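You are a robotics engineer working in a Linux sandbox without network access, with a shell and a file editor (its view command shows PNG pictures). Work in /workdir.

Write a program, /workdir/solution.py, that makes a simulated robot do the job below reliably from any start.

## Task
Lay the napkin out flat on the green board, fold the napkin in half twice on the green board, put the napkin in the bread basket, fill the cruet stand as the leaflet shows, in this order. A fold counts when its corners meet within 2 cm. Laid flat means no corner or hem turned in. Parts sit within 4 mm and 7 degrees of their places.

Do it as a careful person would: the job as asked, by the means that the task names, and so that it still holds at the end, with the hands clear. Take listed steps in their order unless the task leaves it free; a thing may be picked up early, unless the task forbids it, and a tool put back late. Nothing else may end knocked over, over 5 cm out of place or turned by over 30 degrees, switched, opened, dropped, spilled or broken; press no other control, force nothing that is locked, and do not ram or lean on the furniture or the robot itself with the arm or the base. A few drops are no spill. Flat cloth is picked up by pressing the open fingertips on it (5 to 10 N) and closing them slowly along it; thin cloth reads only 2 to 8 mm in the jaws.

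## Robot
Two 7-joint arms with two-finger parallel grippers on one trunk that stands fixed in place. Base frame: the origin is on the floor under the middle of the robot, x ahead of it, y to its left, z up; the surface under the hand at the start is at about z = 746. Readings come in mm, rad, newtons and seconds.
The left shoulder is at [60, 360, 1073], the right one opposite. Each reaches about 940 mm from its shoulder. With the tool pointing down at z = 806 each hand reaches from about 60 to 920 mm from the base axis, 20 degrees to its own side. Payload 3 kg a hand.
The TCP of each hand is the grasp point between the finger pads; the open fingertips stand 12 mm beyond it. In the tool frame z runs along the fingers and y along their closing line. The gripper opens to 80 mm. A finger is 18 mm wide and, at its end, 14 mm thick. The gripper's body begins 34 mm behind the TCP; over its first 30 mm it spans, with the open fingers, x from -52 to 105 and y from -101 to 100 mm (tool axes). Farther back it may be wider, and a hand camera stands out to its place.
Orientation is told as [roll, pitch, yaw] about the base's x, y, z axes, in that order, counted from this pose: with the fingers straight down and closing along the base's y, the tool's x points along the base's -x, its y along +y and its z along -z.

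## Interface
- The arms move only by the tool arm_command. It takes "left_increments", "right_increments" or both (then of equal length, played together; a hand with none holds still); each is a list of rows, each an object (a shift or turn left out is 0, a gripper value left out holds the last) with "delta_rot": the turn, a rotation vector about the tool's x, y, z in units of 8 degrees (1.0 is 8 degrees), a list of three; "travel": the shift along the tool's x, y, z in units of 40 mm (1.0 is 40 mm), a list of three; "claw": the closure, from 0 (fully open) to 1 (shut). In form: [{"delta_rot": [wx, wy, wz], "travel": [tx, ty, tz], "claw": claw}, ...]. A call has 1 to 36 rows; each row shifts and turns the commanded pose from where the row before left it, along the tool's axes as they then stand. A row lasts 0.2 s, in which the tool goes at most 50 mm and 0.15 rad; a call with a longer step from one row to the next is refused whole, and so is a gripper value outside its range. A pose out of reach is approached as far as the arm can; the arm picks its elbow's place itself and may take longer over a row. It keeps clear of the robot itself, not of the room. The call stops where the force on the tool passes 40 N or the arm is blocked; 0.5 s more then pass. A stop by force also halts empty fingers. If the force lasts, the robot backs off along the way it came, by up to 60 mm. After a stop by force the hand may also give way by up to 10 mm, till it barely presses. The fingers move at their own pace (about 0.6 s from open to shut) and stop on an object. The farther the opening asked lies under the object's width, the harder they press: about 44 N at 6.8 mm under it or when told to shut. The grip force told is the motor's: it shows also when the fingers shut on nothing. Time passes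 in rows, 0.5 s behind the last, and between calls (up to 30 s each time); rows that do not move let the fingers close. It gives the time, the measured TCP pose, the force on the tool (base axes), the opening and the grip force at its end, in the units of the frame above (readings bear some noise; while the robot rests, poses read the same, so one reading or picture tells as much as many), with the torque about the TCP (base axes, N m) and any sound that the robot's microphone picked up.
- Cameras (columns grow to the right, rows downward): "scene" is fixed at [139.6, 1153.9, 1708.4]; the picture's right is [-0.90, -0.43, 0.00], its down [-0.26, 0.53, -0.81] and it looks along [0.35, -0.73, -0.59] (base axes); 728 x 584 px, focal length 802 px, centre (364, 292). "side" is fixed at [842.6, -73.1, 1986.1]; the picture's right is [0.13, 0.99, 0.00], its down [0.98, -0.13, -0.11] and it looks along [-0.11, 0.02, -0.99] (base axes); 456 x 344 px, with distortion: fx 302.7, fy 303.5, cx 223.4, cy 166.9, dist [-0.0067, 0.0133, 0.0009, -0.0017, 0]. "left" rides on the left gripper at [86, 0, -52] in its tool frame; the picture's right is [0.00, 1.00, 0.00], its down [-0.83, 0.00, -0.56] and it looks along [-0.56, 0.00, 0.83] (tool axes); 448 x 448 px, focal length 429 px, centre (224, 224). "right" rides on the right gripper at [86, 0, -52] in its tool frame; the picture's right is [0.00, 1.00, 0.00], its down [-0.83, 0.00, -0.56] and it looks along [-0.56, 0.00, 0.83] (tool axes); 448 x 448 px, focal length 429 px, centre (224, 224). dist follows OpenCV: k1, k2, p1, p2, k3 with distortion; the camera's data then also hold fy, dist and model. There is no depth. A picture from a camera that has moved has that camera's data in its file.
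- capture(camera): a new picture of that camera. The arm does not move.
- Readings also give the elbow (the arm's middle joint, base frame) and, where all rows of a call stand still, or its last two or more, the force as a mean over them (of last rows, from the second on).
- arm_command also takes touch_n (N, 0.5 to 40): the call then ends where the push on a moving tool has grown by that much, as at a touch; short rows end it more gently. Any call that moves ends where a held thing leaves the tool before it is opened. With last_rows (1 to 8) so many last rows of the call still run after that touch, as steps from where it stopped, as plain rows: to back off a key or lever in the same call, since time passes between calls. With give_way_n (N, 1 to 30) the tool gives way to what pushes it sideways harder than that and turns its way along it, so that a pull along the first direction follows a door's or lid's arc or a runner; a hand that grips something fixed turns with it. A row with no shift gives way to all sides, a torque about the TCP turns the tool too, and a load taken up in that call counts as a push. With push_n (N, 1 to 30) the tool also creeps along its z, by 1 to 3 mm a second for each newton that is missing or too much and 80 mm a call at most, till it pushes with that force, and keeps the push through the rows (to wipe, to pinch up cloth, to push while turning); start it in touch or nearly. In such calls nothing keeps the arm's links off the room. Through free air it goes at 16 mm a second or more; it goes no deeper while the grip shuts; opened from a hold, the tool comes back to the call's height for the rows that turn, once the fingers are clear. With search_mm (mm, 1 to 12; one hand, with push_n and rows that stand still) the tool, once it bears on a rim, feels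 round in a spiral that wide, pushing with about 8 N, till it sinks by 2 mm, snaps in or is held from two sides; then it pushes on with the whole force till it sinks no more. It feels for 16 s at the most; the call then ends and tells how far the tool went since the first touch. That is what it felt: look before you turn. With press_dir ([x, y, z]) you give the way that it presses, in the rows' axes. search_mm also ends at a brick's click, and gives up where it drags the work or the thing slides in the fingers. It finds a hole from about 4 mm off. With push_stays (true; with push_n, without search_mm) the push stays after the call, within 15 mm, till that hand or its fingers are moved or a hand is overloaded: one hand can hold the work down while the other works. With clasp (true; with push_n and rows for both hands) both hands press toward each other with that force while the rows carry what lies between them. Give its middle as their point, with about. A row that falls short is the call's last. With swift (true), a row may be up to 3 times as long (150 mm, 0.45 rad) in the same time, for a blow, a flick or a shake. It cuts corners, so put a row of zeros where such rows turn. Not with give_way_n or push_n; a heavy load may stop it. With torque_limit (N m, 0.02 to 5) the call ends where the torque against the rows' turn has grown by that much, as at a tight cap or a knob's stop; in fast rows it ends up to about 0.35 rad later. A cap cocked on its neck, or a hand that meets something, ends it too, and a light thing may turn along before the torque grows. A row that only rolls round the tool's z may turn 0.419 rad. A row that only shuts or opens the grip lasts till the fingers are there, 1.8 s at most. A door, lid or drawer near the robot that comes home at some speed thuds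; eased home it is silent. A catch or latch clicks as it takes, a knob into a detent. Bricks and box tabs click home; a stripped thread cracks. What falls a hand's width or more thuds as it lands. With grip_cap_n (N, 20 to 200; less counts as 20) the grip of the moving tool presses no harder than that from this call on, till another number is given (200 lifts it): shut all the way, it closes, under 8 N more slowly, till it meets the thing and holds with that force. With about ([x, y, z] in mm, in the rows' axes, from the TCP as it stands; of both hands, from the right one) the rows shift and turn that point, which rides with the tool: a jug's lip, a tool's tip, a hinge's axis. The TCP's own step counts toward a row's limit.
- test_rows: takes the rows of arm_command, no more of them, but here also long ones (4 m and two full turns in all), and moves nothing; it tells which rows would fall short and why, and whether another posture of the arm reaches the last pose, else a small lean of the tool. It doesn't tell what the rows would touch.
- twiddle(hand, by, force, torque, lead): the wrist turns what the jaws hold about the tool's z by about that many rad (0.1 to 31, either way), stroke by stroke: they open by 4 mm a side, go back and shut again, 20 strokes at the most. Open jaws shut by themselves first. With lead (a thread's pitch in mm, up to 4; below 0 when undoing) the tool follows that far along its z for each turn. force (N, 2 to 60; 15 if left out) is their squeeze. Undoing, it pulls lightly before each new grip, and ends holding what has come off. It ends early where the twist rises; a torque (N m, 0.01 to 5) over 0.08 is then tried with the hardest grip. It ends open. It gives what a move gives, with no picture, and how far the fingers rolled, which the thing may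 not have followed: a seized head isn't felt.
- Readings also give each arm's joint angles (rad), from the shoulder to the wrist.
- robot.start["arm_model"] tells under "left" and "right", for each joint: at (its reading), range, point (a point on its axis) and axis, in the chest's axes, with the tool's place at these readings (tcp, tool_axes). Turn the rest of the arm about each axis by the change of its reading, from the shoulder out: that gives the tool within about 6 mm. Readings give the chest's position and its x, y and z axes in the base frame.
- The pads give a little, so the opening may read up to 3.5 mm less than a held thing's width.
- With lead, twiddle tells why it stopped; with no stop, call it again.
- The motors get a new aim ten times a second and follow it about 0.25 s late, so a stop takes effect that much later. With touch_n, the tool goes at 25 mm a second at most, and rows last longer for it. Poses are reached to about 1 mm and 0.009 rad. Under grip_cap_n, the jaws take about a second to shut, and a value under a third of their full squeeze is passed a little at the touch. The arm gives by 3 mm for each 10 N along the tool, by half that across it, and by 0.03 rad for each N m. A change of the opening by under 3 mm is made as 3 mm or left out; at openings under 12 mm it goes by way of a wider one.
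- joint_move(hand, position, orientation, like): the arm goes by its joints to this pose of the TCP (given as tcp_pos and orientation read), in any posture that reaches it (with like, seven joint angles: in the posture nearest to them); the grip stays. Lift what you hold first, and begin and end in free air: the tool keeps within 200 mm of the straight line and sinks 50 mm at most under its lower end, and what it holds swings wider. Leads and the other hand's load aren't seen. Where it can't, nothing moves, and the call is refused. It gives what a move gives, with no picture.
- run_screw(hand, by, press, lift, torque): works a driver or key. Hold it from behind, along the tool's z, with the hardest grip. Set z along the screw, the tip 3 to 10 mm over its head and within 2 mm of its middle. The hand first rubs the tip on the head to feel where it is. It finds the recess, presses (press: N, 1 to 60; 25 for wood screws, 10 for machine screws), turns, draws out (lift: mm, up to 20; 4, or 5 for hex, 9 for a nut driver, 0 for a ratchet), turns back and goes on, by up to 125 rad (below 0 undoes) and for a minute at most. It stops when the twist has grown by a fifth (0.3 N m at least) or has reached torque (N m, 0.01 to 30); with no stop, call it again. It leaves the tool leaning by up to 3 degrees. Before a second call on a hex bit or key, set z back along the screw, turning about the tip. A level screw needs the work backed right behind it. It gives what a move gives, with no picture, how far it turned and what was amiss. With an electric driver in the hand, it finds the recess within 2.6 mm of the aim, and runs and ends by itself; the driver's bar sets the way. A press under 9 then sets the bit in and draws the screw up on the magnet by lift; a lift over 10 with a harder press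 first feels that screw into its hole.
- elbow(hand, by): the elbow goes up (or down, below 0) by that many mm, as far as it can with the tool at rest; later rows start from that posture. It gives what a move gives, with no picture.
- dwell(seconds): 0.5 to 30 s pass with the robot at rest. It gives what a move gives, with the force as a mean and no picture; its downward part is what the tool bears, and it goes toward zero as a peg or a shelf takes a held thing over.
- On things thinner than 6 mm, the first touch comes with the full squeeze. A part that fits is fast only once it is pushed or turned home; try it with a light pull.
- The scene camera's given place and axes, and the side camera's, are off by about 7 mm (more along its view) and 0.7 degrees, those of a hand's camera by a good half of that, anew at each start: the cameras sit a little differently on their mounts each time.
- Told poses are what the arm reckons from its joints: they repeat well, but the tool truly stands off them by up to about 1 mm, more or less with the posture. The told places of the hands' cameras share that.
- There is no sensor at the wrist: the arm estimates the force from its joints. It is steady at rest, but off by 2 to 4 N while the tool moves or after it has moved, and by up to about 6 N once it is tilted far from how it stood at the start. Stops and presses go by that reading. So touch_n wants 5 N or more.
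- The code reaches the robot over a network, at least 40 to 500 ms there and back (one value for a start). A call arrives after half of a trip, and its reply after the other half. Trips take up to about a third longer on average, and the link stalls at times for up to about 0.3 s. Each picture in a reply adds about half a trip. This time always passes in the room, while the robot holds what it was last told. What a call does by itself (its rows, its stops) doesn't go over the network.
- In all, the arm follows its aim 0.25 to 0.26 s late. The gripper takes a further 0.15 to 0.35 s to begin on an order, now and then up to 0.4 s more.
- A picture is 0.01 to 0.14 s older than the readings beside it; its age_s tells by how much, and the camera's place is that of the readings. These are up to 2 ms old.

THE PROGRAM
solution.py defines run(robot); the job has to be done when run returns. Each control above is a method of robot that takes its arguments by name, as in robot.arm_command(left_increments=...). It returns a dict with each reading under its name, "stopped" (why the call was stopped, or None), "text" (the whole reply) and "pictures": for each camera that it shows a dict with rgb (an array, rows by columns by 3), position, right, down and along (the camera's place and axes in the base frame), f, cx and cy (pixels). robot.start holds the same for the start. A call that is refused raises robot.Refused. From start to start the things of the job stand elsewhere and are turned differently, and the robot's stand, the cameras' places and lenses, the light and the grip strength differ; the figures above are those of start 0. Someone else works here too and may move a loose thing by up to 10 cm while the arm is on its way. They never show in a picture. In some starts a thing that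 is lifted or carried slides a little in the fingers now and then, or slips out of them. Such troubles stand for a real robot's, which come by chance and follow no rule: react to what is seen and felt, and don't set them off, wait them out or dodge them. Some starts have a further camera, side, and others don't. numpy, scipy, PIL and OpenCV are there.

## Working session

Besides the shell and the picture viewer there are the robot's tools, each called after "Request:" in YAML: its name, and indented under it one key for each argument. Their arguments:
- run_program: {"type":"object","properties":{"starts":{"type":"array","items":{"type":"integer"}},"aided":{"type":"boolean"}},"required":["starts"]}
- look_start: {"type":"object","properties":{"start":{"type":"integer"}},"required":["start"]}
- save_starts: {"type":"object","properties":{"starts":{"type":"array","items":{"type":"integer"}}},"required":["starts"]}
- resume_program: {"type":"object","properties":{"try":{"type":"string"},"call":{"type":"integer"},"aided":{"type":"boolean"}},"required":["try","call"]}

Start 0 reads:
time: 0.0
left_tcp_pos: [604.5, 309.9, 1065.5]
left_orientation: [0.0, 0.0, 0.0]
left_ft_force: [0.0, 0.0, 0.0]
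left_torque: [0.0, 0.0, 0.0]
left_grip_width: 80.1
left_grasp_force: 0.0
left_joint angles: [0.091, 0.003, 0.002, 2.08, 0.0, 1.058, 0.093]
left_elbow: [143.2, 352.1, 1389.2]
right_tcp_pos: [542.2, -134.0, 1078.9]
right_orientation: [0.0, 0.0, 0.0]
right_ft_force: [0.0, 0.0, 0.0]
right_torque: [0.0, 0.0, 0.0]
right_grip_width: 80.1
right_grasp_force: 0.0
right_joint angles: [0.318, -0.051, 0.119, 2.108, 0.007, 1.084, 0.435]
right_elbow: [120.1, -330.0, 1392.9]
chest position: [-0.0, -0.0, 1073.1]
chest axes: [[1.0, 0.0, 0.0], [0.0, 1.0, 0.0], [0.0, 0.0, 1.0]]
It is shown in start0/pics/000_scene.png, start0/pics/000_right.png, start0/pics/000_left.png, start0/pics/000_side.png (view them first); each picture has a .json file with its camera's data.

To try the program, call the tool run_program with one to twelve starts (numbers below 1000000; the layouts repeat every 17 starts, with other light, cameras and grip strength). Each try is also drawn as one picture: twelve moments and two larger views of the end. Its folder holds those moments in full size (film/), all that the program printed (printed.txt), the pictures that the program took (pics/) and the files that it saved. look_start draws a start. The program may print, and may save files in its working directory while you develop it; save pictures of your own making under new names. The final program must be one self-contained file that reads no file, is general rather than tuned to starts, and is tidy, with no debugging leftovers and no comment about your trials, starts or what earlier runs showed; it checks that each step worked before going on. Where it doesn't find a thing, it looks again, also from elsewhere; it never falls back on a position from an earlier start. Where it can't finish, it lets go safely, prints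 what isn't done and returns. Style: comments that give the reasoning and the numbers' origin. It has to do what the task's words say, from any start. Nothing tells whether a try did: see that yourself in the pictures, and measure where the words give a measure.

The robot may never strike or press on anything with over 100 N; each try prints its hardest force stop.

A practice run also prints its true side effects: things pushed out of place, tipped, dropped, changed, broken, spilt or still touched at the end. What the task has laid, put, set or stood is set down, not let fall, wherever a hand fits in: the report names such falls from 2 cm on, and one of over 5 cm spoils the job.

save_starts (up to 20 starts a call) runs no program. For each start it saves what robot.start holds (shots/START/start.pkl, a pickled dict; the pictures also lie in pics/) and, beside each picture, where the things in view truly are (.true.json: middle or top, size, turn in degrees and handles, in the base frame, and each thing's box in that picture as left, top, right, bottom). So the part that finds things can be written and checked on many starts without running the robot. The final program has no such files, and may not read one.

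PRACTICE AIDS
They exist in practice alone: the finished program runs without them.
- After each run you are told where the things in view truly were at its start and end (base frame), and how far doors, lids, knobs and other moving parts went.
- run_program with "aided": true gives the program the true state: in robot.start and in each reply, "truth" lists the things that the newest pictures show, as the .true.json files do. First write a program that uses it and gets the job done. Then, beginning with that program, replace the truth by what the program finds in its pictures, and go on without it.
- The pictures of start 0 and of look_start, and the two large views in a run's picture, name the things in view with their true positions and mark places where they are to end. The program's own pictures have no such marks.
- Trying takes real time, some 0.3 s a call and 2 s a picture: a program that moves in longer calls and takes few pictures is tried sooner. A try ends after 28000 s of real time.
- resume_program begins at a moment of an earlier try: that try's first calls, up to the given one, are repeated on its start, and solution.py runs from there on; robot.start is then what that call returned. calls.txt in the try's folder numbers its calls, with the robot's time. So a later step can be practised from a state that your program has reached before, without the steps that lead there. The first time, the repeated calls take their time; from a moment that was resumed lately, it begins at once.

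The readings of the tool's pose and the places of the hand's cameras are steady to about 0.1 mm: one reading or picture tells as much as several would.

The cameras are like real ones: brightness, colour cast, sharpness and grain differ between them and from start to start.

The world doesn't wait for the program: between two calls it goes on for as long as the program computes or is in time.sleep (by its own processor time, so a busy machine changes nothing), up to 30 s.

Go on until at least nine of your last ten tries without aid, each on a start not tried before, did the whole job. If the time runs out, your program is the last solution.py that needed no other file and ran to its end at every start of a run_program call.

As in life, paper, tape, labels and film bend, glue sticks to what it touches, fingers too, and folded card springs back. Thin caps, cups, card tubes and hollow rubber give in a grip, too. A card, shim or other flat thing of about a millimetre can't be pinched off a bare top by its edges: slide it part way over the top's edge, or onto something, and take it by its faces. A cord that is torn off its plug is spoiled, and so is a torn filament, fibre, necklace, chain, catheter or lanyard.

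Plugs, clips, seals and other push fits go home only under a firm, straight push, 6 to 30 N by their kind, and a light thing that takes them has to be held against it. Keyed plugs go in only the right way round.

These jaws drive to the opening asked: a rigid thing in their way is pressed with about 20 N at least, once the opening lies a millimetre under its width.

```bash
cd /workdir; ls -laR . | head -60; for f in start0/pics/*.json; do echo $f; cat $f; echo; done; nproc; python3 -V; pip list 2>/dev/null
```

```text
.:
total 16
drwxr-xr-x  4 agent agent 4096 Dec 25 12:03 .
drwxr-xr-x 22 root  root  4096 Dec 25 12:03 ..
drwxr-xr-x  2 agent agent 4096 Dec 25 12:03 pics
drwxr-xr-x  3 agent agent 4096 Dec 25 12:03 start0

./pics:
total 8
drwxr-xr-x 2 agent agent 4096 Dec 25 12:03 .
drwxr-xr-x 4 agent agent 4096 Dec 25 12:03 ..

./start0:
total 12
drwxr-xr-x 3 agent agent 4096 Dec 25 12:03 .
drwxr-xr-x 4 agent agent 4096 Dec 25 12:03 ..
drwxr-xr-x 2 agent agent 4096 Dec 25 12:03 pics

./start0/pics:
total 1328
drwxr-xr-x 2 agent agent   4096 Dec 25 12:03 .
drwxr-xr-x 3 agent agent   4096 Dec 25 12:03 ..
-rw-r--r-- 1 agent agent    190 Jan  1  1970 000_left.json
-rw-r--r-- 1 agent agent 226706 Jan  1  1970 000_left.png
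-rw-r--r-- 1 agent agent    193 Jan  1  1970 000_right.json
-rw-r--r-- 1 agent agent 301526 Jan  1  1970 000_right.png
-rw-r--r-- 1 agent agent    198 Jan  1  1970 000_scene.json
-rw-r--r-- 1 agent agent 537901 Jan  1  1970 000_scene.png
-rw-r--r-- 1 agent agent    274 Jan  1  1970 000_side.json
-rw-r--r-- 1 agent agent 260335 Jan  1  1970 000_side.png
start0/pics/000_left.json
{"position": [517.7, 310.2, 1117.3], "right": [-0.0006, 1.0, 0.0], "down": [0.8264, 0.0004, 0.5632], "along": [0.5632, 0.0004, -0.8264], "f": 428.9, "cx": 224.0, "cy": 224.0, "age_s": 0.028}
start0/pics/000_right.json
{"position": [454.9, -134.4, 1130.2], "right": [-0.0, 1.0, -0.0002], "down": [0.8263, 0.0002, 0.5632], "along": [0.5632, -0.0001, -0.8263], "f": 428.9, "cx": 224.0, "cy": 224.0, "age_s": 0.015}
start0/pics/000_scene.json
{"position": [139.6, 1153.9, 1708.4], "right": [-0.9015, -0.4327, 0.0], "down": [-0.2565, 0.5343, -0.8054], "along": [0.3485, -0.7261, -0.5927], "f": 802.3, "cx": 364.0, "cy": 292.0, "age_s": 0.103}
start0/pics/000_side.json
{"position": [842.6, -73.1, 1986.1], "right": [0.1325, 0.9912, 0.0], "down": [0.9847, -0.1316, -0.1146], "along": [-0.1136, 0.0152, -0.9934], "f": 302.7, "cx": 223.4, "cy": 166.9, "fy": 303.5, "dist": [-0.0067, 0.0133, 0.0009, -0.0017, 0], "model": "radial", "age_s": 0.084}
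2
Python 3.13.15
```

View /workdir/start0/pics/000_scene.png

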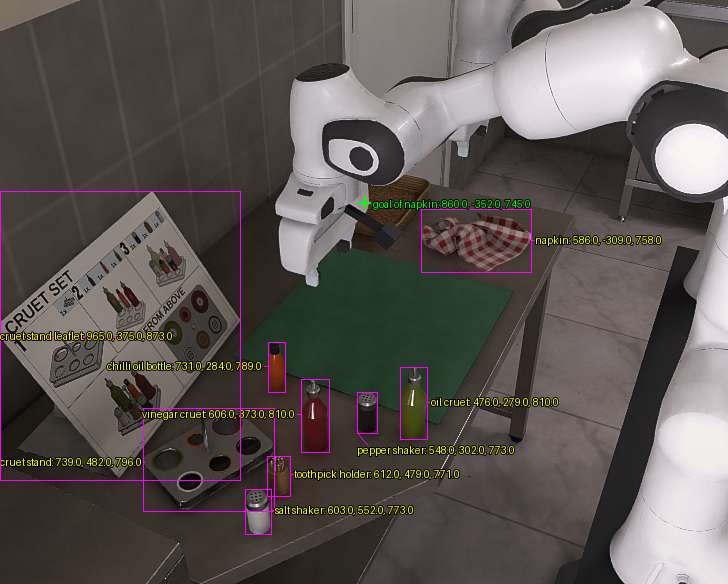

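View /workdir/start0/pics/000_right.png

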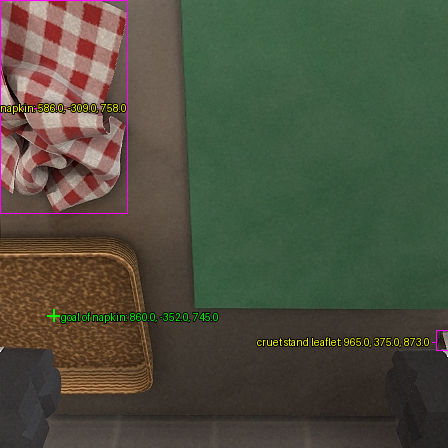

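View /workdir/start0/pics/000_left.png

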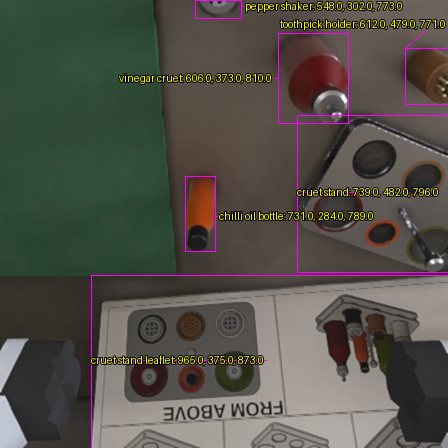

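View /workdir/start0/pics/000_side.png

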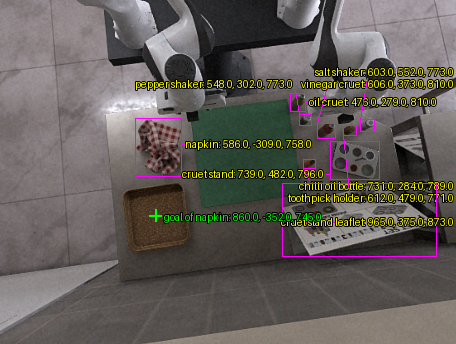

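Request:
save_starts:
  starts: [0,1,2,3,4,5,6,7,8,9,10,11,12,13,14,15,16]

```text
shots/0: start.pkl, pics/000_scene.true.json, pics/000_right.true.json, pics/000_left.true.json, pics/000_side.true.json
shots/1: start.pkl, pics/000_scene.true.json, pics/000_right.true.json, pics/000_left.true.json, pics/000_side.true.json
shots/2: start.pkl, pics/000_scene.true.json, pics/000_right.true.json, pics/000_left.true.json, pics/000_side.true.json
shots/3: start.pkl, pics/000_scene.true.json, pics/000_right.true.json, pics/000_left.true.json, pics/000_side.true.json
shots/4: start.pkl, pics/000_scene.true.json, pics/000_right.true.json, pics/000_left.true.json, pics/000_side.true.json
shots/5: start.pkl, pics/000_scene.true.json, pics/000_right.true.json, pics/000_left.true.json, pics/000_side.true.json
shots/6: start.pkl, pics/000_scene.true.json, pics/000_right.true.json, pics/000_left.true.json, pics/000_side.true.json
shots/7: start.pkl, pics/000_scene.true.json, pics/000_right.true.json, pics/000_left.true.json, pics/000_side.true.json
shots/8: start.pkl, pics/000_scene.true.json, pics/000_right.true.json, pics/000_left.true.json, pics/000_side.true.json
shots/9: start.pkl, pics/000_scene.true.json, pics/000_right.true.json, pics/000_left.true.json, pics/000_side.true.json
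shots/10: start.pkl, pics/000_scene.true.json, pics/000_right.true.json, pics/000_left.true.json, pics/000_side.true.json
shots/11: start.pkl, pics/000_scene.true.json, pics/000_right.true.json, pics/000_left.true.json, pics/000_side.true.json
shots/12: start.pkl, pics/000_scene.true.json, pics/000_right.true.json, pics/000_left.true.json, pics/000_side.true.json
shots/13: start.pkl, pics/000_scene.true.json, pics/000_right.true.json, pics/000_left.true.json, pics/000_side.true.json
shots/14: start.pkl, pics/000_scene.true.json, pics/000_right.true.json, pics/000_left.true.json, pics/000_side.true.json
shots/15: start.pkl, pics/000_scene.true.json, pics/000_right.true.json, pics/000_left.true.json, pics/000_side.true.json
shots/16: start.pkl, pics/000_scene.true.json, pics/000_right.true.json, pics/000_left.true.json, pics/000_side.true.json
```

```bash
cd /workdir; ls -R shots/0; cat shots/0/pics/000_scene.true.json; echo; cat shots/0/pics/000_side.true.json | head -c 1500; python3 -c "
import pickle
d=pickle.load(open('shots/0/start.pkl','rb'))
for k,v in d.items():
    if k=='pictures':
        for c,p in v.items(): print(c,{a:(b.shape if hasattr(b,'shape') else b) for a,b in p.items()})
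    else: print(k,repr(v))
"; python3 -c "import cv2,scipy,numpy,PIL;print(cv2.__version__,scipy.__version__,numpy.__version__)"; python3 -c "import matplotlib"; python3 -c "import skimage"; python3 -c "import torch";python3 -c "import mujoco"; which gcc g++ cc; free -g
```

```text
shots/0:
pics
start.pkl

shots/0/pics:
000_left.json
000_left.png
000_left.true.json
000_right.json
000_right.png
000_right.true.json
000_scene.json
000_scene.png
000_scene.true.json
000_side.json
000_side.png
000_side.true.json
{"time_s": 0.0, "things": [{"name": "napkin", "centre": [586.0, -309.0, 758.0], "corners": [[460.0, -348.0, 775.0], [648.0, -384.0, 748.0], [685.0, -262.0, 750.0], [512.0, -215.0, 741.0]], "top_z": 805.0, "own_corners": [[638.0, -295.0, 740.0], [674.0, -344.0, 762.0], [602.0, -392.0, 778.0], [512.0, -215.0, 741.0]], "lies_open": 0.29, "box": [421, 209, 531, 272]}, {"name": "green board", "top": [645.0, 40.0, 746.0], "size": [420.0, 410.0], "yaw": 90.0}, {"name": "bread basket", "top": [860.0, -352.0, 745.0], "size": [227.0, 227.0], "yaw": -89.0}, {"name": "cruet stand", "centre": [739.0, 482.0, 796.0], "size": [176.0, 120.0, 113.0], "yaw": -112.0, "tilt": 0, "foot_top_z": [740.0, 853.0], "box": [143, 408, 274, 511]}, {"name": "oil cruet", "centre": [476.0, 279.0, 810.0], "size": [42.0, 42.0, 140.0], "yaw": -132.0, "tilt": 0, "foot_top_z": [740.0, 880.0], "box": [400, 367, 427, 439]}, {"name": "chilli oil bottle", "centre": [731.0, 284.0, 789.0], "size": [26.0, 26.0, 98.0], "yaw": -150.0, "tilt": 0, "foot_top_z": [740.0, 838.0], "box": [268, 342, 285, 392]}, {"name": "vinegar cruet", "centre": [606.0, 373.0, 810.0], "size": [42.0, 42.0, 140.0], "yaw": -104.0, "tilt": 0, "foot_top_z": [740.0, 880.0], "box": [301, 379, 329, 452]}, {"name": "salt shaker", "centre": [603.0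, 552.0, 773.0], "size": [33.0, 33.0, 66.0], "yaw": 129.0, "tilt": 0, "foot_top_z": [740.0, 806.0], "box": [245, 489, 271, 534]}, {"name": "toothpick holder", "centre": [612.0, 479.0, 771.0], "size": [32.0, 32.0, 62.0], "yaw": -154.0, "tilt": 0, "foot_top_z": [740.0, 802.0], "box": [267, 456, 290, 496]}, {"name": "pepper shaker", "centre": [548.0, 302.0, 773.0], "size": [33.0, 33.0, 66.0], "yaw": 99.0, "tilt": 0, "foot_top_z": [740.0, 806.0], "box": [357, 392, 377, 433]}, {"name": "cruet stand leaflet", "centre": [965.0, 375.0, 873.0], "size": [420.0, 193.0, 265.0], "yaw": -84.0, "tilt": 0, "foot_top_z": [740.0, 1005.0], "box": [0, 191, 240, 480]}]}
{"time_s": 0.0, "things": [{"name": "napkin", "centre": [586.0, -309.0, 758.0], "corners": [[460.0, -348.0, 775.0], [648.0, -384.0, 748.0], [685.0, -262.0, 750.0], [512.0, -215.0, 741.0]], "top_z": 805.0, "own_corners": [[638.0, -295.0, 740.0], [674.0, -344.0, 762.0], [602.0, -392.0, 778.0], [512.0, -215.0, 741.0]], "lies_open": 0.29, "box": [135, 118, 181, 176]}, {"name": "green board", "top": [645.0, 40.0, 746.0], "size": [420.0, 410.0], "yaw": 90.0}, {"name": "bread basket", "top": [860.0, -352.0, 745.0], "size": [227.0, 227.0], "yaw": -89.0}, {"name": "cruet stand", "centre": [739.0, 482.0, 796.0], "size": [176.0, 120.0, 113.0], "yaw": -112.0, "tilt": 0, "foot_top_z": [740.0, 853.0], "box": [330, 141, 379, 179]}, {"name": "oil cruet", "centre": [476.0, 279.0, 810.0], "size": [42.0, 42.0, 140.0], "yaw": -132.0, "tilt": 0, "foot_top_z": [740.0, 880.0], "box": [290, 93, 305, 111]}, {"name": "chilli oil bottle", "centre": [731.0, 284.0, 789.0], "size": [26.0, 26.0, 98.0], "yaw": -150.0, "tilt": 0, "foot_top_z": [740.0, 838.0], "box": [303, 159, 315, 168]}, {"name": "vinegar cruet", "centre": [606.0, 373.0, 810.0], "size": [42.0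, 42.0, 140.0], "yaw": -104.0, "tilt": 0, "foot_top_z": [740.0, 880.0], "box": [317, 123, 335, 138]}, {"name": "salt shaker", "centre": [603.0, 552.0, 773.0], "size": [33.0, 33.0, 66.0], "yaw": 129.0, "tilt": 0, "foot_top_z": [740.0, 806.0], "box": [360, 119, 374, 131]}, {"name": "toothpick holder", "centre": [612.0, 479.0, 771.0], "size": [32.0, 32.0, stopped None
text 'time: 0.0\nleft_tcp_pos: [604.5, 309.9, 1065.5]\nleft_orientation: [0.0, 0.0, 0.0]\nleft_ft_force: [0.0, 0.0, 0.0]\nleft_torque: [0.0, 0.0, 0.0]\nleft_grip_width: 80.1\nleft_grasp_force: 0.0\nleft_joint angles: [0.091, 0.003, 0.002, 2.08, 0.0, 1.058, 0.093]\nleft_elbow: [143.2, 352.1, 1389.2]\nright_tcp_pos: [542.2, -134.0, 1078.9]\nright_orientation: [0.0, 0.0, 0.0]\nright_ft_force: [0.0, 0.0, 0.0]\nright_torque: [0.0, 0.0, 0.0]\nright_grip_width: 80.1\nright_grasp_force: 0.0\nright_joint angles: [0.318, -0.051, 0.119, 2.108, 0.007, 1.084, 0.435]\nright_elbow: [120.1, -330.0, 1392.9]\nchest position: [-0.0, -0.0, 1073.1]\nchest axes: [[1.0, 0.0, 0.0], [0.0, 1.0, 0.0], [0.0, 0.0, 1.0]]'
time 0.0
left_tcp_pos [604.5, 309.9, 1065.5]
left_orientation [0.0, 0.0, 0.0]
left_ft_force [0.0, 0.0, 0.0]
left_torque [0.0, 0.0, 0.0]
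left_grip_width 80.1
left_grasp_force 0.0
left_joint angles [0.091, 0.003, 0.002, 2.08, 0.0, 1.058, 0.093]
left_elbow [143.2, 352.1, 1389.2]
right_tcp_pos [542.2, -134.0, 1078.9]
right_orientation [0.0, 0.0, 0.0]
right_ft_force [0.0, 0.0, 0.0]
right_torque [0.0, 0.0, 0.0]
right_grip_width 80.1
right_grasp_force 0.0
right_joint angles [0.318, -0.051, 0.119, 2.108, 0.007, 1.084, 0.435]
right_elbow [120.1, -330.0, 1392.9]
chest position [-0.0, -0.0, 1073.1]
chest axes [[1.0, 0.0, 0.0], [0.0, 1.0, 0.0], [0.0, 0.0, 1.0]]
scene {'position': (3,), 'right': (3,), 'down': (3,), 'along': (3,), 'f': 802.3, 'cx': 364.0, 'cy': 292.0, 'age_s': 0.103, 'rgb': (584, 728, 3)}
right {'position': (3,), 'right': (3,), 'down': (3,), 'along': (3,), 'f': 428.9, 'cx': 224.0, 'cy': 224.0, 'age_s': 0.015, 'rgb': (448, 448, 3)}
left {'position': (3,), 'right': (3,), 'down': (3,), 'along': (3,), 'f': 428.9, 'cx': 224.0, 'cy': 224.0, 'age_s': 0.028, 'rgb': (448, 448, 3)}
side {'position': (3,), 'right': (3,), 'down': (3,), 'along': (3,), 'f': 302.7, 'cx': 223.4, 'cy': 166.9, 'fy': 303.5, 'dist': (5,), 'model': 'radial', 'age_s': 0.084, 'rgb': (344, 456, 3)}
arm_model {'left': {'at': [0.09006, 0.00314, 0.00175, 2.07991, 0.0, 1.05837, 0.09215], 'range': [[-2.86234, 2.86234], [-1.72788, 1.72788], [-2.86234, 2.86234], [0.10472, 3.03687], [-2.86234, 2.86234], [-0.57596, 3.12414], [-3.64774, 2.07694]], 'point': [[60.0, 360.0, 0.0], [60.0, 360.0, 0.0], [61.0, 359.9, 316.0], [143.1, 352.3, 315.7], [516.7, 318.0, 199.4], [516.7, 318.0, 199.4], [604.4, 309.9, 92.5]], 'axis': [[0.0, 0.0, -1.0], [0.0899, 0.9959, 0.0], [-0.0031, 0.0003, -1.0], [0.0917, 0.9958, 0.0], [-0.868, 0.0799, 0.4901], [0.0916, 0.9958, 0.0], [-0.0002, 0.0001, 1.0]], 'slides': [False, False, False, False, False, False, False], 'tcp': [604.4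, 309.9, -7.5], 'tool_axes': [[-1.0, -0.0003, -0.0002], [-0.0003, 1.0, -0.0001], [0.0002, -0.0001, -1.0]]}, 'right': {'at': [0.31765, -0.05027, 0.11921, 2.10783, 0.00628, 1.08385, 0.43389], 'range': [[-2.86234, 2.86234], [-1.72788, 1.72788], [-2.86234, 2.86234], [0.10472, 3.03687], [-2.86234, 2.86234], [-0.57596, 3.12414], [-3.64774, 2.07694]], 'point': [[60.0, -360.0, 0.0], [60.0, -360.0, 0.0], [44.9, -365.0, 315.6], [119.6, -330.1, 319.7], [462.3, -170.8, 212.9], [462.3, -170.8, 212.9], [542.2, -133.9, 105.9]], 'axis': [[0.0, 0.0, 1.0], [-0.3123, 0.95, 0.0], [-0.0478, -0.0157, 0.9987], [-0.4229, 0.9062, -0.006], [0.802, 0.3712, -0.468], [-0.4202, 0.9074, -0.0004], [0.0002, -0.0003, -1.0]], 'slides': [False, False, False, False, False, False, False], 'tcp': [542.2, -133.9, 5.9], 'tool_axes': [[-1.0, 0.0003, -0.0002], [0.0003, 1.0, -0.0003], [0.0002, -0.0003, -1.0]]}}
4.12.0 1.16.1 2.3.5
               total        used        free      shared  buff/cache   available
Mem:               3           0           3           0           0           3
Swap:              0           0           0Traceback (most recent call last):
  File "<string>", line 1, in <module>
    import matplotlib
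ModuleNotFoundError: No module named 'matplotlib'
Traceback (most recent call last):
  File "<string>", line 1, in <module>
    import skimage
ModuleNotFoundError: No module named 'skimage'
Traceback (most recent call last):
  File "<string>", line 1, in <module>
    import torch
ModuleNotFoundError: No module named 'torch'
which: no gcc in (/usr/local/sbin:/usr/local/bin:/usr/sbin:/usr/bin:/sbin:/bin)
which: no g++ in (/usr/local/sbin:/usr/local/bin:/usr/sbin:/usr/bin:/sbin:/bin)
which: no cc in (/usr/local/sbin:/usr/local/bin:/usr/sbin:/usr/bin:/sbin:/bin)
```

```bash
cd /workdir; mkdir -p dev view; cat > dev/summ.py <<'E'
import json,pickle,glob,sys
for s in range(17):
    d=pickle.load(open(f'shots/{s}/start.pkl','rb'))
    T={}
    for f in glob.glob(f'shots/{s}/pics/*.true.json'):
        for t in json.load(open(f))['things']: T[t['name']]=t
    print('==',s,list(d['pictures']),'L',d['left_tcp_pos'],d['left_orientation'],'R',d['right_tcp_pos'],d['right_orientation'],'chest',d['chest position'],'scene',d['pictures']['scene']['position'],d['pictures']['scene']['rgb'].shape)
    for n,t in T.items():
        print('   ',n,{k:v for k,v in t.items() if k not in('name','box','corners','tilt')})
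E
python3 dev/summ.py | sed 's/\.0//g' | head -c 29000
```

```text
== 0 ['scene', 'right', 'left', 'side'] L [604.5, 309.9, 1065.5] [0, 0, 0] R [542.2, -134, 1078.9] [0, 0, 0] chest [-0, -0, 1073.1] scene [ 139.6 1153.9 1708.4] (584, 728, 3)
    napkin {'centre': [586, -309, 758], 'top_z': 805, 'own_corners': [[638, -295, 740], [674, -344, 762], [602, -392, 778], [512, -215, 741]], 'lies_open': 0.29}
    green board {'top': [645, 40, 746], 'size': [420, 410], 'yaw': 90}
    bread basket {'top': [860, -352, 745], 'size': [227, 227], 'yaw': -89}
    cruet stand {'centre': [739, 482, 796], 'size': [176, 120, 113], 'yaw': -112, 'foot_top_z': [740, 853]}
    oil cruet {'centre': [476, 279, 810], 'size': [42, 42, 140], 'yaw': -132, 'foot_top_z': [740, 880]}
    chilli oil bottle {'centre': [731, 284, 789], 'size': [26, 26, 98], 'yaw': -150, 'foot_top_z': [740, 838]}
    vinegar cruet {'centre': [606, 373, 810], 'size': [42, 42, 140], 'yaw': -104, 'foot_top_z': [740, 880]}
    salt shaker {'centre': [603, 552, 773], 'size': [33, 33, 66], 'yaw': 129, 'foot_top_z': [740, 806]}
    toothpick holder {'centre': [612, 479, 771], 'size': [32, 32, 62], 'yaw': -154, 'foot_top_z': [740, 802]}
    pepper shaker {'centre': [548, 302, 773], 'size': [33, 33, 66], 'yaw': 99, 'foot_top_z': [740, 806]}
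    cruet stand leaflet {'centre': [965, 375, 873], 'size': [420, 193, 265], 'yaw': -84, 'foot_top_z': [740, 1005]}
== 1 ['scene', 'right', 'left', 'side'] L [605.7, 253.9, 1081.6] [0, 0, 002] R [569.1, -208.5, 1084.6] [0, 0, 0] chest [-0.1, 0, 1072.9] scene [ 230.8 1121.7 1723. ] (584, 728, 3)
    napkin {'centre': [517, -332, 754], 'top_z': 789, 'own_corners': [[572, -309, 740], [622, -347, 741], [497, -435, 741], [394, -251, 741]], 'lies_open': 0.38}
    green board {'top': [595, -10, 746], 'size': [420, 410], 'yaw': 90}
    bread basket {'top': [823, -386, 745], 'size': [227, 227], 'yaw': -80}
    cruet stand {'centre': [721, 329, 796], 'size': [176, 120, 113], 'yaw': -103, 'foot_top_z': [740, 853]}
    oil cruet {'centre': [627, 480, 810], 'size': [42, 42, 140], 'yaw': 80, 'foot_top_z': [740, 880]}
    chilli oil bottle {'centre': [576, 228, 789], 'size': [26, 26, 98], 'yaw': 62, 'foot_top_z': [740, 838]}
    vinegar cruet {'centre': [504, 257, 810], 'size': [42, 42, 140], 'yaw': 108, 'foot_top_z': [740, 880]}
    salt shaker {'centre': [414, 334, 773], 'size': [33, 33, 66], 'yaw': -135, 'foot_top_z': [740, 806]}
    toothpick holder {'centre': [581, 392, 771], 'size': [32, 32, 62], 'yaw': 175, 'foot_top_z': [740, 802]}
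    pepper shaker {'centre': [517, 369, 773], 'size': [33, 33, 66], 'yaw': 29, 'foot_top_z': [740, 806]}
    cruet stand leaflet {'centre': [940, 272, 873], 'size': [420, 193, 265], 'yaw': -89, 'foot_top_z': [740, 1005]}
== 2 ['scene', 'right', 'left', 'side'] L [600.4, 213.8, 1028.3] [0, 0, 0] R [600.5, -237.5, 1020.2] [0, 002, 002] chest [0.2, 0, 1073] scene [ 137.2  738.2 1502.6] (584, 728, 3)
    napkin {'centre': [582, -439, 754], 'top_z': 791, 'own_corners': [[635, -415, 741], [669, -494, 741], [516, -598, 741], [518, -307, 743]], 'lies_open': 0.41}
    green board {'top': [645, -60, 746], 'size': [420, 410], 'yaw': 90}
    bread basket {'centre': [864, -440, 760], 'size': [245, 245, 40], 'yaw': -100, 'foot_top_z': [740, 780]}
    cruet stand {'centre': [769, 334, 796], 'size': [176, 120, 113], 'yaw': -94, 'foot_top_z': [740, 853]}
    oil cruet {'centre': [607, 317, 810], 'size': [42, 42, 140], 'yaw': 13, 'foot_top_z': [740, 880]}
    chilli oil bottle {'centre': [558, 374, 789], 'size': [26, 26, 98], 'yaw': -102, 'foot_top_z': [740, 838]}
    vinegar cruet {'centre': [568, 180, 810], 'size': [42, 42, 140], 'yaw': -47, 'foot_top_z': [740, 880]}
    salt shaker {'centre': [675, 189, 773], 'size': [33, 33, 66], 'yaw': -64, 'foot_top_z': [740, 806]}
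    toothpick holder {'centre': [649, 467, 771], 'size': [32, 32, 62], 'yaw': 41, 'foot_top_z': [740, 802]}
    pepper shaker {'centre': [465, 176, 773], 'size': [33, 33, 66], 'yaw': -46, 'foot_top_z': [740, 806]}
    cruet stand leaflet {'centre': [973, 258, 873], 'size': [420, 193, 265], 'yaw': -90, 'foot_top_z': [740, 1005]}
== 3 ['scene', 'right', 'left', 'side'] L [556.8, 365.9, 1066.5] [0, 0, 0] R [613.7, -149.8, 1052.5] [0, 0, 0] chest [0.1, -0.1, 1072.9] scene [ 952.9 -904.3 1931.6] (584, 728, 3)
    napkin {'centre': [575, -262, 759], 'top_z': 805, 'own_corners': [[617, -230, 740], [671, -297, 741], [623, -358, 741], [524, -200, 744]], 'lies_open': 0.24}
    green board {'top': [645, 90, 746], 'size': [420, 410], 'yaw': 90}
    bread basket {'centre': [871, -301, 760], 'size': [245, 245, 40], 'yaw': -78, 'foot_top_z': [740, 780]}
    cruet stand {'centre': [768, 439, 796], 'size': [176, 120, 113], 'yaw': -4, 'foot_top_z': [740, 853]}
    oil cruet {'centre': [602, 547, 810], 'size': [42, 42, 140], 'yaw': 98, 'foot_top_z': [740, 880]}
    chilli oil bottle {'centre': [603, 362, 789], 'size': [26, 26, 98], 'yaw': 160, 'foot_top_z': [740, 838]}
    vinegar cruet {'centre': [742, 582, 810], 'size': [42, 42, 140], 'yaw': 174, 'foot_top_z': [740, 880]}
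    salt shaker {'centre': [548, 446, 773], 'size': [33, 33, 66], 'yaw': 114, 'foot_top_z': [740, 806]}
    toothpick holder {'centre': [535, 340, 771], 'size': [32, 32, 62], 'yaw': -51, 'foot_top_z': [740, 802]}
    pepper shaker {'centre': [664, 321, 773], 'size': [33, 33, 66], 'yaw': -176, 'foot_top_z': [740, 806]}
== 4 ['scene', 'right', 'left', 'side'] L [604.4, 178.8, 1083.4] [0, 0, 004] R [638.2, -265.8, 1062.8] [0, 0, 0] chest [-0.1, -0.1, 1073] scene [ 195.3 -879.9 1473.6] (584, 728, 3)
    napkin {'centre': [497, -403, 755], 'top_z': 794, 'own_corners': [[542, -359, 741], [591, -427, 747], [527, -516, 741], [419, -317, 741]], 'lies_open': 0.31}
    green board {'top': [545, -60, 746], 'size': [420, 410], 'yaw': 90}
    bread basket {'centre': [844, -408, 760], 'size': [245, 245, 40], 'yaw': -91, 'foot_top_z': [740, 780]}
    cruet stand {'centre': [630, 273, 796], 'size': [176, 120, 113], 'yaw': -90, 'foot_top_z': [740, 853]}
    oil cruet {'centre': [438, 336, 810], 'size': [42, 42, 140], 'yaw': 83, 'foot_top_z': [740, 880]}
    chilli oil bottle {'centre': [513, 283, 789], 'size': [26, 26, 98], 'yaw': -121, 'foot_top_z': [740, 838]}
    vinegar cruet {'centre': [620, 450, 810], 'size': [42, 42, 140], 'yaw': -86, 'foot_top_z': [740, 880]}
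    salt shaker {'centre': [517, 190, 773], 'size': [33, 33, 66], 'yaw': -171, 'foot_top_z': [740, 806]}
    toothpick holder {'centre': [549, 450, 771], 'size': [32, 32, 62], 'yaw': -160, 'foot_top_z': [740, 802]}
    pepper shaker {'centre': [424, 243, 773], 'size': [33, 33, 66], 'yaw': 43, 'foot_top_z': [740, 806]}
    cruet stand leaflet {'centre': [865, 140, 873], 'size': [420, 193, 265], 'yaw': -87, 'foot_top_z': [740, 1005]}
== 5 ['scene', 'right', 'left', 'side'] L [375.1, 637.3, 1007.2] [0, 0, 0] R [607.8, -317.2, 1026.4] [0, 0, 0] chest [-0.1, -0, 1073.1] scene [ 514.4  978.8 1596.7] (584, 728, 3)
    napkin {'centre': [533, -399, 755], 'top_z': 791, 'own_corners': [[599, -341, 741], [636, -435, 742], [475, -535, 741], [452, -281, 742]], 'lies_open': 0.38}
    green board {'top': [595, -60, 746], 'size': [420, 410], 'yaw': 90}
    bread basket {'centre': [843, -439, 760], 'size': [245, 245, 40], 'yaw': -100, 'foot_top_z': [740, 780]}
    cruet stand {'centre': [727, 287, 796], 'size': [176, 120, 113], 'yaw': -85, 'foot_top_z': [740, 853]}
    oil cruet {'centre': [497, 211, 810], 'size': [42, 42, 140], 'yaw': 88, 'foot_top_z': [740, 880]}
    chilli oil bottle {'centre': [605, 260, 789], 'size': [26, 26, 98], 'yaw': 158, 'foot_top_z': [740, 838]}
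    vinegar cruet {'centre': [721, 442, 810], 'size': [42, 42, 140], 'yaw': -142, 'foot_top_z': [740, 880]}
    salt shaker {'centre': [466, 275, 773], 'size': [33, 33, 66], 'yaw': 173, 'foot_top_z': [740, 806]}
    toothpick holder {'centre': [398, 177, 771], 'size': [32, 32, 62], 'yaw': -162, 'foot_top_z': [740, 802]}
    pepper shaker {'centre': [563, 457, 773], 'size': [33, 33, 66], 'yaw': -13, 'foot_top_z': [740, 806]}
== 6 ['scene', 'right', 'left', 'side'] L [537.8, 248.4, 1057.7] [0, -003, -002] R [505.5, -237.8, 1028.4] [0, 0, 0] chest [-0.2, 0.2, 1073.1] scene [ 358.1  800.9 1496.8] (584, 728, 3)
    napkin {'centre': [572, -436, 756], 'top_z': 793, 'own_corners': [[604, -389, 741], [674, -404, 747], [611, -571, 741], [443, -385, 741]], 'lies_open': 0.35}
    green board {'top': [645, -60, 746], 'size': [420, 410], 'yaw': 90}
    bread basket {'top': [894, -404, 745], 'size': [227, 227], 'yaw': -80}
    cruet stand {'centre': [755, 294, 796], 'size': [176, 120, 113], 'yaw': -76, 'foot_top_z': [740, 853]}
    oil cruet {'centre': [625, 177, 810], 'size': [42, 42, 140], 'yaw': -66, 'foot_top_z': [740, 880]}
    chilli oil bottle {'centre': [541, 223, 789], 'size': [26, 26, 98], 'yaw': 163, 'foot_top_z': [740, 838]}
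    vinegar cruet {'centre': [625, 353, 810], 'size': [42, 42, 140], 'yaw': 170, 'foot_top_z': [740, 880]}
    salt shaker {'centre': [519, 303, 773], 'size': [33, 33, 66], 'yaw': -25, 'foot_top_z': [740, 806]}
    toothpick holder {'centre': [574, 411, 771], 'size': [32, 32, 62], 'yaw': 1, 'foot_top_z': [740, 802]}
    pepper shaker {'centre': [633, 268, 773], 'size': [33, 33, 66], 'yaw': 71, 'foot_top_z': [740, 806]}
== 7 ['scene', 'right', 'left', 'side'] L [354.7, 659, 1032.2] [0, 0, 0] R [538.7, -155.3, 1046] [-002, -002, 0] chest [-0.1, -0.1, 1072.8] scene [ 436.7  865.  1712.7] (584, 728, 3)
    napkin {'centre': [613, -379, 755], 'top_z': 798, 'own_corners': [[641, -347, 741], [701, -369, 772], [670, -507, 741], [503, -347, 741]], 'lies_open': 0.33}
    green board {'top': [695, -10, 746], 'size': [420, 410], 'yaw': 90}
    bread basket {'top': [915, -361, 745], 'size': [227, 227], 'yaw': -62}
    cruet stand {'centre': [783, 392, 796], 'size': [176, 120, 113], 'yaw': 13, 'foot_top_z': [740, 853]}
    oil cruet {'centre': [640, 255, 810], 'size': [42, 42, 140], 'yaw': -175, 'foot_top_z': [740, 880]}
    chilli oil bottle {'centre': [613, 344, 789], 'size': [26, 26, 98], 'yaw': -44, 'foot_top_z': [740, 838]}
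    vinegar cruet {'centre': [539, 330, 810], 'size': [42, 42, 140], 'yaw': -125, 'foot_top_z': [740, 880]}
    salt shaker {'centre': [851, 228, 773], 'size': [33, 33, 66], 'yaw': -7, 'foot_top_z': [740, 806]}
    toothpick holder {'centre': [582, 250, 771], 'size': [32, 32, 62], 'yaw': -168, 'foot_top_z': [740, 802]}
    pepper shaker {'centre': [624, 407, 773], 'size': [33, 33, 66], 'yaw': -138, 'foot_top_z': [740, 806]}
== 8 ['scene', 'right', 'left', 'side'] L [641.5, 206.7, 1046.1] [0, 0, 0] R [562, -341.4, 1059.7] [0, 0, 002] chest [0, 0.1, 1072.8] scene [ 246.2  460.9 1786.1] (584, 728, 3)
    napkin {'centre': [607, -441, 756], 'top_z': 804, 'own_corners': [[656, -415, 741], [699, -469, 749], [631, -557, 741], [491, -367, 743]], 'lies_open': 0.32}
    green board {'top': [695, -60, 746], 'size': [420, 410], 'yaw': 90}
    bread basket {'top': [930, -409, 745], 'size': [227, 227], 'yaw': -93}
    cruet stand {'centre': [802, 292, 796], 'size': [176, 120, 113], 'yaw': -20, 'foot_top_z': [740, 853]}
    oil cruet {'centre': [637, 192, 810], 'size': [42, 42, 140], 'yaw': 117, 'foot_top_z': [740, 880]}
    chilli oil bottle {'centre': [563, 221, 789], 'size': [26, 26, 98], 'yaw': 71, 'foot_top_z': [740, 838]}
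    vinegar cruet {'centre': [582, 325, 810], 'size': [42, 42, 140], 'yaw': -96, 'foot_top_z': [740, 880]}
    salt shaker {'centre': [634, 258, 773], 'size': [33, 33, 66], 'yaw': -62, 'foot_top_z': [740, 806]}
    toothpick holder {'centre': [822, 442, 771], 'size': [32, 32, 62], 'yaw': -64, 'foot_top_z': [740, 802]}
    pepper shaker {'centre': [703, 167, 773], 'size': [33, 33, 66], 'yaw': -72, 'foot_top_z': [740, 806]}
    cruet stand leaflet {'centre': [1032, 272, 873], 'size': [420, 193, 265], 'yaw': -94, 'foot_top_z': [740, 1005]}
== 9 ['scene', 'right', 'left', 'side'] L [598.3, 284, 1075.2] [0, 0, 0] R [623.9, -141.7, 1030.9] [0, 0, -002] chest [0.1, -0, 1073.1] scene [  -6.8 1543.5 1910.7] (584, 728, 3)
    napkin {'centre': [486, -296, 758], 'top_z': 794, 'own_corners': [[546, -254, 741], [580, -345, 742], [464, -397, 741], [376, -181, 741]], 'lies_open': 0.32}
    green board {'top': [545, 40, 746], 'size': [420, 410], 'yaw': 90}
    bread basket {'centre': [761, -322, 760], 'size': [245, 245, 40], 'yaw': -93, 'foot_top_z': [740, 780]}
    cruet stand {'centre': [610, 370, 796], 'size': [176, 120, 113], 'yaw': 86, 'foot_top_z': [740, 853]}
    oil cruet {'centre': [571, 596, 810], 'size': [42, 42, 140], 'yaw': 175, 'foot_top_z': [740, 880]}
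    chilli oil bottle {'centre': [484, 508, 789], 'size': [26, 26, 98], 'yaw': -106, 'foot_top_z': [740, 838]}
    vinegar cruet {'centre': [476, 271, 810], 'size': [42, 42, 140], 'yaw': 38, 'foot_top_z': [740, 880]}
    salt shaker {'centre': [479, 349, 773], 'size': [33, 33, 66], 'yaw': -103, 'foot_top_z': [740, 806]}
    toothpick holder {'centre': [569, 509, 771], 'size': [32, 32, 62], 'yaw': -124, 'foot_top_z': [740, 802]}
    pepper shaker {'centre': [406, 369, 773], 'size': [33, 33, 66], 'yaw': 33, 'foot_top_z': [740, 806]}
    cruet stand leaflet {'centre': [884, 258, 873], 'size': [420, 193, 265], 'yaw': -91, 'foot_top_z': [740, 1005]}
== 10 ['scene', 'right', 'left', 'side'] L [586.8, 230.8, 1036.5] [0, 0, 0] R [494.5, -232.7, 1085] [0, 0, 0] chest [-0.1, -0.1, 1073] scene [ 263.1  828.6 1654.6] (584, 728, 3)
    napkin {'centre': [404, -351, 756], 'top_z': 794, 'own_corners': [[445, -323, 741], [507, -377, 742], [435, -461, 741], [297, -278, 741]], 'lies_open': 0.28}
    green board {'top': [495, -10, 746], 'size': [420, 410], 'yaw': 90}
    bread basket {'centre': [742, -357, 760], 'size': [245, 245, 40], 'yaw': -70, 'foot_top_z': [740, 780]}
    cruet stand {'centre': [601, 306, 796], 'size': [176, 120, 113], 'yaw': 109, 'foot_top_z': [740, 853]}
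    oil cruet {'centre': [494, 487, 810], 'size': [42, 42, 140], 'yaw': 157, 'foot_top_z': [740, 880]}
    chilli oil bottle {'centre': [312, 235, 789], 'size': [26, 26, 98], 'yaw': -155, 'foot_top_z': [740, 838]}
    vinegar cruet {'centre': [318, 295, 810], 'size': [42, 42, 140], 'yaw': -21, 'foot_top_z': [740, 880]}
    salt shaker {'centre': [368, 222, 773], 'size': [33, 33, 66], 'yaw': 136, 'foot_top_z': [740, 806]}
    toothpick holder {'centre': [398, 298, 771], 'size': [32, 32, 62], 'yaw': -5, 'foot_top_z': [740, 802]}
    pepper shaker {'centre': [375, 361, 773], 'size': [33, 33, 66], 'yaw': -111, 'foot_top_z': [740, 806]}
    cruet stand leaflet {'centre': [807, 253, 873], 'size': [420, 193, 265], 'yaw': -88, 'foot_top_z': [740, 1005]}
== 11 ['scene', 'right', 'left', 'side'] L [549.3, 314, 1018.4] [0, 0, 004] R [659.3, -209, 988.2] [0, 002, 002] chest [-0.1, 0, 1073.2] scene [  40.  1105.9 1694. ] (584, 728, 3)
    napkin {'centre': [501, -315, 758], 'top_z': 804, 'own_corners': [[543, -286, 740], [549, -308, 755], [527, -441, 741], [413, -254, 741]], 'lies_open': 0.28}
    green board {'top': [595, 40, 746], 'size': [420, 410], 'yaw': 90}
    bread basket {'centre': [826, -308, 760], 'size': [245, 245, 40], 'yaw': -100, 'foot_top_z': [740, 780]}
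    cruet stand {'centre': [723, 454, 796], 'size': [176, 120, 113], 'yaw': -99, 'foot_top_z': [740, 853]}
    oil cruet {'centre': [501, 363, 810], 'size': [42, 42, 140], 'yaw': 180, 'foot_top_z': [740, 880]}
    chilli oil bottle {'centre': [702, 269, 789], 'size': [26, 26, 98], 'yaw': 107, 'foot_top_z': [740, 838]}
    vinegar cruet {'centre': [556, 277, 810], 'size': [42, 42, 140], 'yaw': 19, 'foot_top_z': [740, 880]}
    salt shaker {'centre': [403, 345, 773], 'size': [33, 33, 66], 'yaw': -177, 'foot_top_z': [740, 806]}
    toothpick holder {'centre': [580, 519, 771], 'size': [32, 32, 62], 'yaw': 144, 'foot_top_z': [740, 802]}
    pepper shaker {'centre': [436, 277, 773], 'size': [33, 33, 66], 'yaw': 39, 'foot_top_z': [740, 806]}
    cruet stand leaflet {'centre': [934, 345, 873], 'size': [420, 193, 265], 'yaw': -88, 'foot_top_z': [740, 1005]}
== 12 ['scene', 'right', 'left', 'side'] L [606.9, 261.8, 986.1] [0, 0, 0] R [614.2, -123.2, 990.9] [0, 0, 0] chest [-0.1, -0.1, 1073.1] scene [ -52.3 1045.9 2325.6] (584, 728, 3)
    napkin {'centre': [489, -336, 758], 'top_z': 795, 'own_corners': [[531, -300, 740], [577, -351, 777], [482, -399, 741], [403, -240, 746]], 'lies_open': 0.34}
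    green board {'top': [545, 40, 746], 'size': [420, 410], 'yaw': 90}
    bread basket {'centre': [848, -286, 760], 'size': [245, 245, 40], 'yaw': -88, 'foot_top_z': [740, 780]}
    cruet stand {'centre': [665, 361, 796], 'size': [176, 120, 113], 'yaw': -85, 'foot_top_z': [740, 853]}
    oil cruet {'centre': [540, 432, 810], 'size': [42, 42, 140], 'yaw': 86, 'foot_top_z': [740, 880]}
    chilli oil bottle {'centre': [466, 408, 789], 'size': [26, 26, 98], 'yaw': 167, 'foot_top_z': [740, 838]}
    vinegar cruet {'centre': [604, 533, 810], 'size': [42, 42, 140], 'yaw': -31, 'foot_top_z': [740, 880]}
    salt shaker {'centre': [392, 269, 773], 'size': [33, 33, 66], 'yaw': 162, 'foot_top_z': [740, 806]}
    toothpick holder {'centre': [472, 266, 771], 'size': [32, 32, 62], 'yaw': 77, 'foot_top_z': [740, 802]}
    pepper shaker {'centre': [456, 340, 773], 'size': [33, 33, 66], 'yaw': -64, 'foot_top_z': [740, 806]}
    cruet stand leaflet {'centre': [861, 413, 873], 'size': [420, 193, 265], 'yaw': -91, 'foot_top_z': [740, 1005]}
== 13 ['scene', 'right', 'left', 'side'] L [542.3, 344.3, 1010.7] [0, 0, 002] R [656, -189.4, 1076.6] [0, 0, 0] chest [0.2, 0, 1072.9] scene [ -51.6  720.6 1499.1] (584, 728, 3)
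    napkin {'centre': [546, -238, 755], 'top_z': 800, 'own_corners': [[583, -183, 741], [628, -329, 741], [531, -365, 741], [430, -168, 741]], 'lies_open': 0.36}
    green board {'top': [595, 90, 746], 'size': [420, 410], 'yaw': 90}
    bread basket {'centre': [823, -303, 760], 'size': [245, 245, 40], 'yaw': -77, 'foot_top_z': [740, 780]}
    cruet stand {'centre': [701, 412, 796], 'size': [176, 120, 113], 'yaw': -15, 'foot_top_z': [740, 853]}
    oil cruet {'centre': [441, 413, 810], 'size': [42, 42, 140], 'yaw': -151, 'foot_top_z': [740, 880]}
    chilli oil bottle {'centre': [775, 554, 789], 'size': [26, 26, 98], 'yaw': -111, 'foot_top_z': [740, 838]}
    vinegar cruet {'centre': [550, 389, 810], 'size': [42, 42, 140], 'yaw': -152, 'foot_top_z': [740, 880]}
    salt shaker {'centre': [478, 319, 773], 'size': [33, 33, 66], 'yaw': 144, 'foot_top_z': [740, 806]}
    toothpick holder {'centre': [390, 322, 771], 'size': [32, 32, 62], 'yaw': -107, 'foot_top_z': [740, 802]}
    pepper shaker {'centre': [565, 469, 773], 'size': [33, 33, 66], 'yaw': 9, 'foot_top_z': [740, 806]}
    cruet stand leaflet {'centre': [935, 445, 873], 'size': [420, 193, 265], 'yaw': -90, 'foot_top_z': [740, 1005]}
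== 14 ['scene', 'right', 'left', 'side'] L [552.4, 385.3, 1000.2] [0, 0, 0] R [504.4, -143.5, 1057.4] [0, 0, 0] chest [-0.1, 0.1, 1073] scene [  70.6  716.  2066.5] (584, 728, 3)
    napkin {'centre': [523, -334, 756], 'top_z': 793, 'own_corners': [[582, -332, 740], [606, -362, 765], [470, -475, 741], [446, -245, 741]], 'lies_open': 0.35}
    green board {'top': [595, 40, 746], 'size': [420, 410], 'yaw': 90}
    bread basket {'top': [860, -315, 745], 'size': [227, 227], 'yaw': -104}
    cruet stand {'centre': [759, 388, 796], 'size': [176, 120, 113], 'yaw': 88, 'foot_top_z': [740, 853]}
    oil cruet {'centre': [506, 338, 810], 'size': [42, 42, 140], 'yaw': 131, 'foot_top_z': [740, 880]}
    chilli oil bottle {'centre': [643, 533, 789], 'size': [26, 26, 98], 'yaw': 83, 'foot_top_z': [740, 838]}
    vinegar cruet {'centre': [620, 464, 810], 'size': [42, 42, 140], 'yaw': -40, 'foot_top_z': [740, 880]}
    salt shaker {'centre': [521, 435, 773], 'size': [33, 33, 66], 'yaw': 130, 'foot_top_z': [740, 806]}
    toothpick holder {'centre': [592, 321, 771], 'size': [32, 32, 62], 'yaw': -116, 'foot_top_z': [740, 802]}
    pepper shaker {'centre': [458, 436, 773], 'size': [33, 33, 66], 'yaw': -139, 'foot_top_z': [740, 806]}
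    cruet stand leaflet {'centre': [947, 325, 873], 'size': [420, 193, 265], 'yaw': -90, 'foot_top_z': [740, 1005]}
== 15 ['scene', 'right', 'left', 'side'] L [580.9, 235.8, 1006.6] [0, 0, 0] R [577.3, -253.5, 993.8] [0, 0, 0] chest [-0.1, -0.1, 1073] scene [ 220.6  802.9 1515. ] (584, 728, 3)
    napkin {'centre': [520, -362, 755], 'top_z': 796, 'own_corners': [[562, -326, 741], [614, -353, 763], [555, -493, 741], [395, -347, 741]], 'lies_open': 0.33}
    green board {'top': [595, -10, 746], 'size': [420, 410], 'yaw': 90}
    bread basket {'centre': [873, -367, 760], 'size': [245, 245, 40], 'yaw': -100, 'foot_top_z': [740, 780]}
    cruet stand {'centre': [697, 329, 796], 'size': [176, 120, 113], 'yaw': 1, 'foot_top_z': [740, 853]}
    oil cruet {'centre': [412, 258, 810], 'size': [42, 42, 140], 'yaw': -17, 'foot_top_z': [740, 880]}
    chilli oil bottle {'centre': [529, 242, 789], 'size': [26, 26, 98], 'yaw': -90, 'foot_top_z': [740, 838]}
    vinegar cruet {'centre': [597, 461, 810], 'size': [42, 42, 140], 'yaw': -171, 'foot_top_z': [740, 880]}
    salt shaker {'centre': [535, 469, 773], 'size': [33, 33, 66], 'yaw': 83, 'foot_top_z': [740, 806]}
    toothpick holder {'centre': [494, 321, 771], 'size': [32, 32, 62], 'yaw': 10, 'foot_top_z': [740, 802]}
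    pepper shaker {'centre': [569, 347, 773], 'size': [33, 33, 66], 'yaw': -65, 'foot_top_z': [740, 806]}
    cruet stand leaflet {'centre': [901, 221, 873], 'size': [420, 193, 265], 'yaw': -89, 'foot_top_z': [740, 1005]}
== 16 ['scene', 'right', 'left', 'side'] L [516.1, 284.9, 1079.1] [0, 0, 0] R [635.2, -184.7, 1038.8] [0, 0, 0] chest [0, -0.1, 1072.7] scene [ 110.2  860.  1559.3] (584, 728, 3)
    napkin {'centre': [571, -260, 756], 'top_z': 791, 'own_corners': [[596, -230, 741], [670, -297, 741], [579, -342, 741], [483, -182, 741]], 'lies_open': 0.28}
    green board {'top': [645, 90, 746], 'size': [420, 410], 'yaw': 90}
    bread basket {'centre': [895, -249, 760], 'size': [245, 245, 40], 'yaw': -67, 'foot_top_z': [740, 780]}
    cruet stand {'centre': [776, 441, 796], 'size': [176, 120, 113], 'yaw': -65, 'foot_top_z': [740, 853]}
    oil cruet {'centre': [617, 487, 810], 'size': [42, 42, 140], 'yaw': -84, 'foot_top_z': [740, 880]}
    chilli oil bottle {'centre': [486, 433, 789], 'size': [26, 26, 98], 'yaw': -134, 'foot_top_z': [740, 838]}
    vinegar cruet {'centre': [518, 325, 810], 'size': [42, 42, 140], 'yaw': -37, 'foot_top_z': [740, 880]}
    salt shaker {'centre': [595, 378, 773], 'size': [33, 33, 66], 'yaw': 79, 'foot_top_z': [740, 806]}
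    toothpick holder {'centre': [441, 320, 771], 'size': [32, 32, 62], 'yaw': 23, 'foot_top_z': [740, 802]}
    pepper shaker {'centre': [642, 601, 773], 'size': [33, 33, 66], 'yaw': -170, 'foot_top_z': [740, 806]}
```

```bash
cd /workdir; cat > dev/mont.py <<'E'
import pickle,numpy as np,cv2
ims=[]
for s in range(17):
    d=pickle.load(open(f'shots/{s}/start.pkl','rb'))
    im=cv2.resize(d['pictures']['scene']['rgb'],(600,480),interpolation=cv2.INTER_AREA)[...,::-1].copy()
    cv2.putText(im,str(s),(5,25),0,1,(0,255,255),2)
    ims.append(im)
ims.append(ims[0]*0)
for k in range(2):
    cv2.imwrite(f'view/scenes{k}.png',np.vstack([np.hstack(ims[k*9+r*3:k*9+r*3+3]) for r in range(3)]))
E
python3 dev/mont.py
```

```text
(no output)
```

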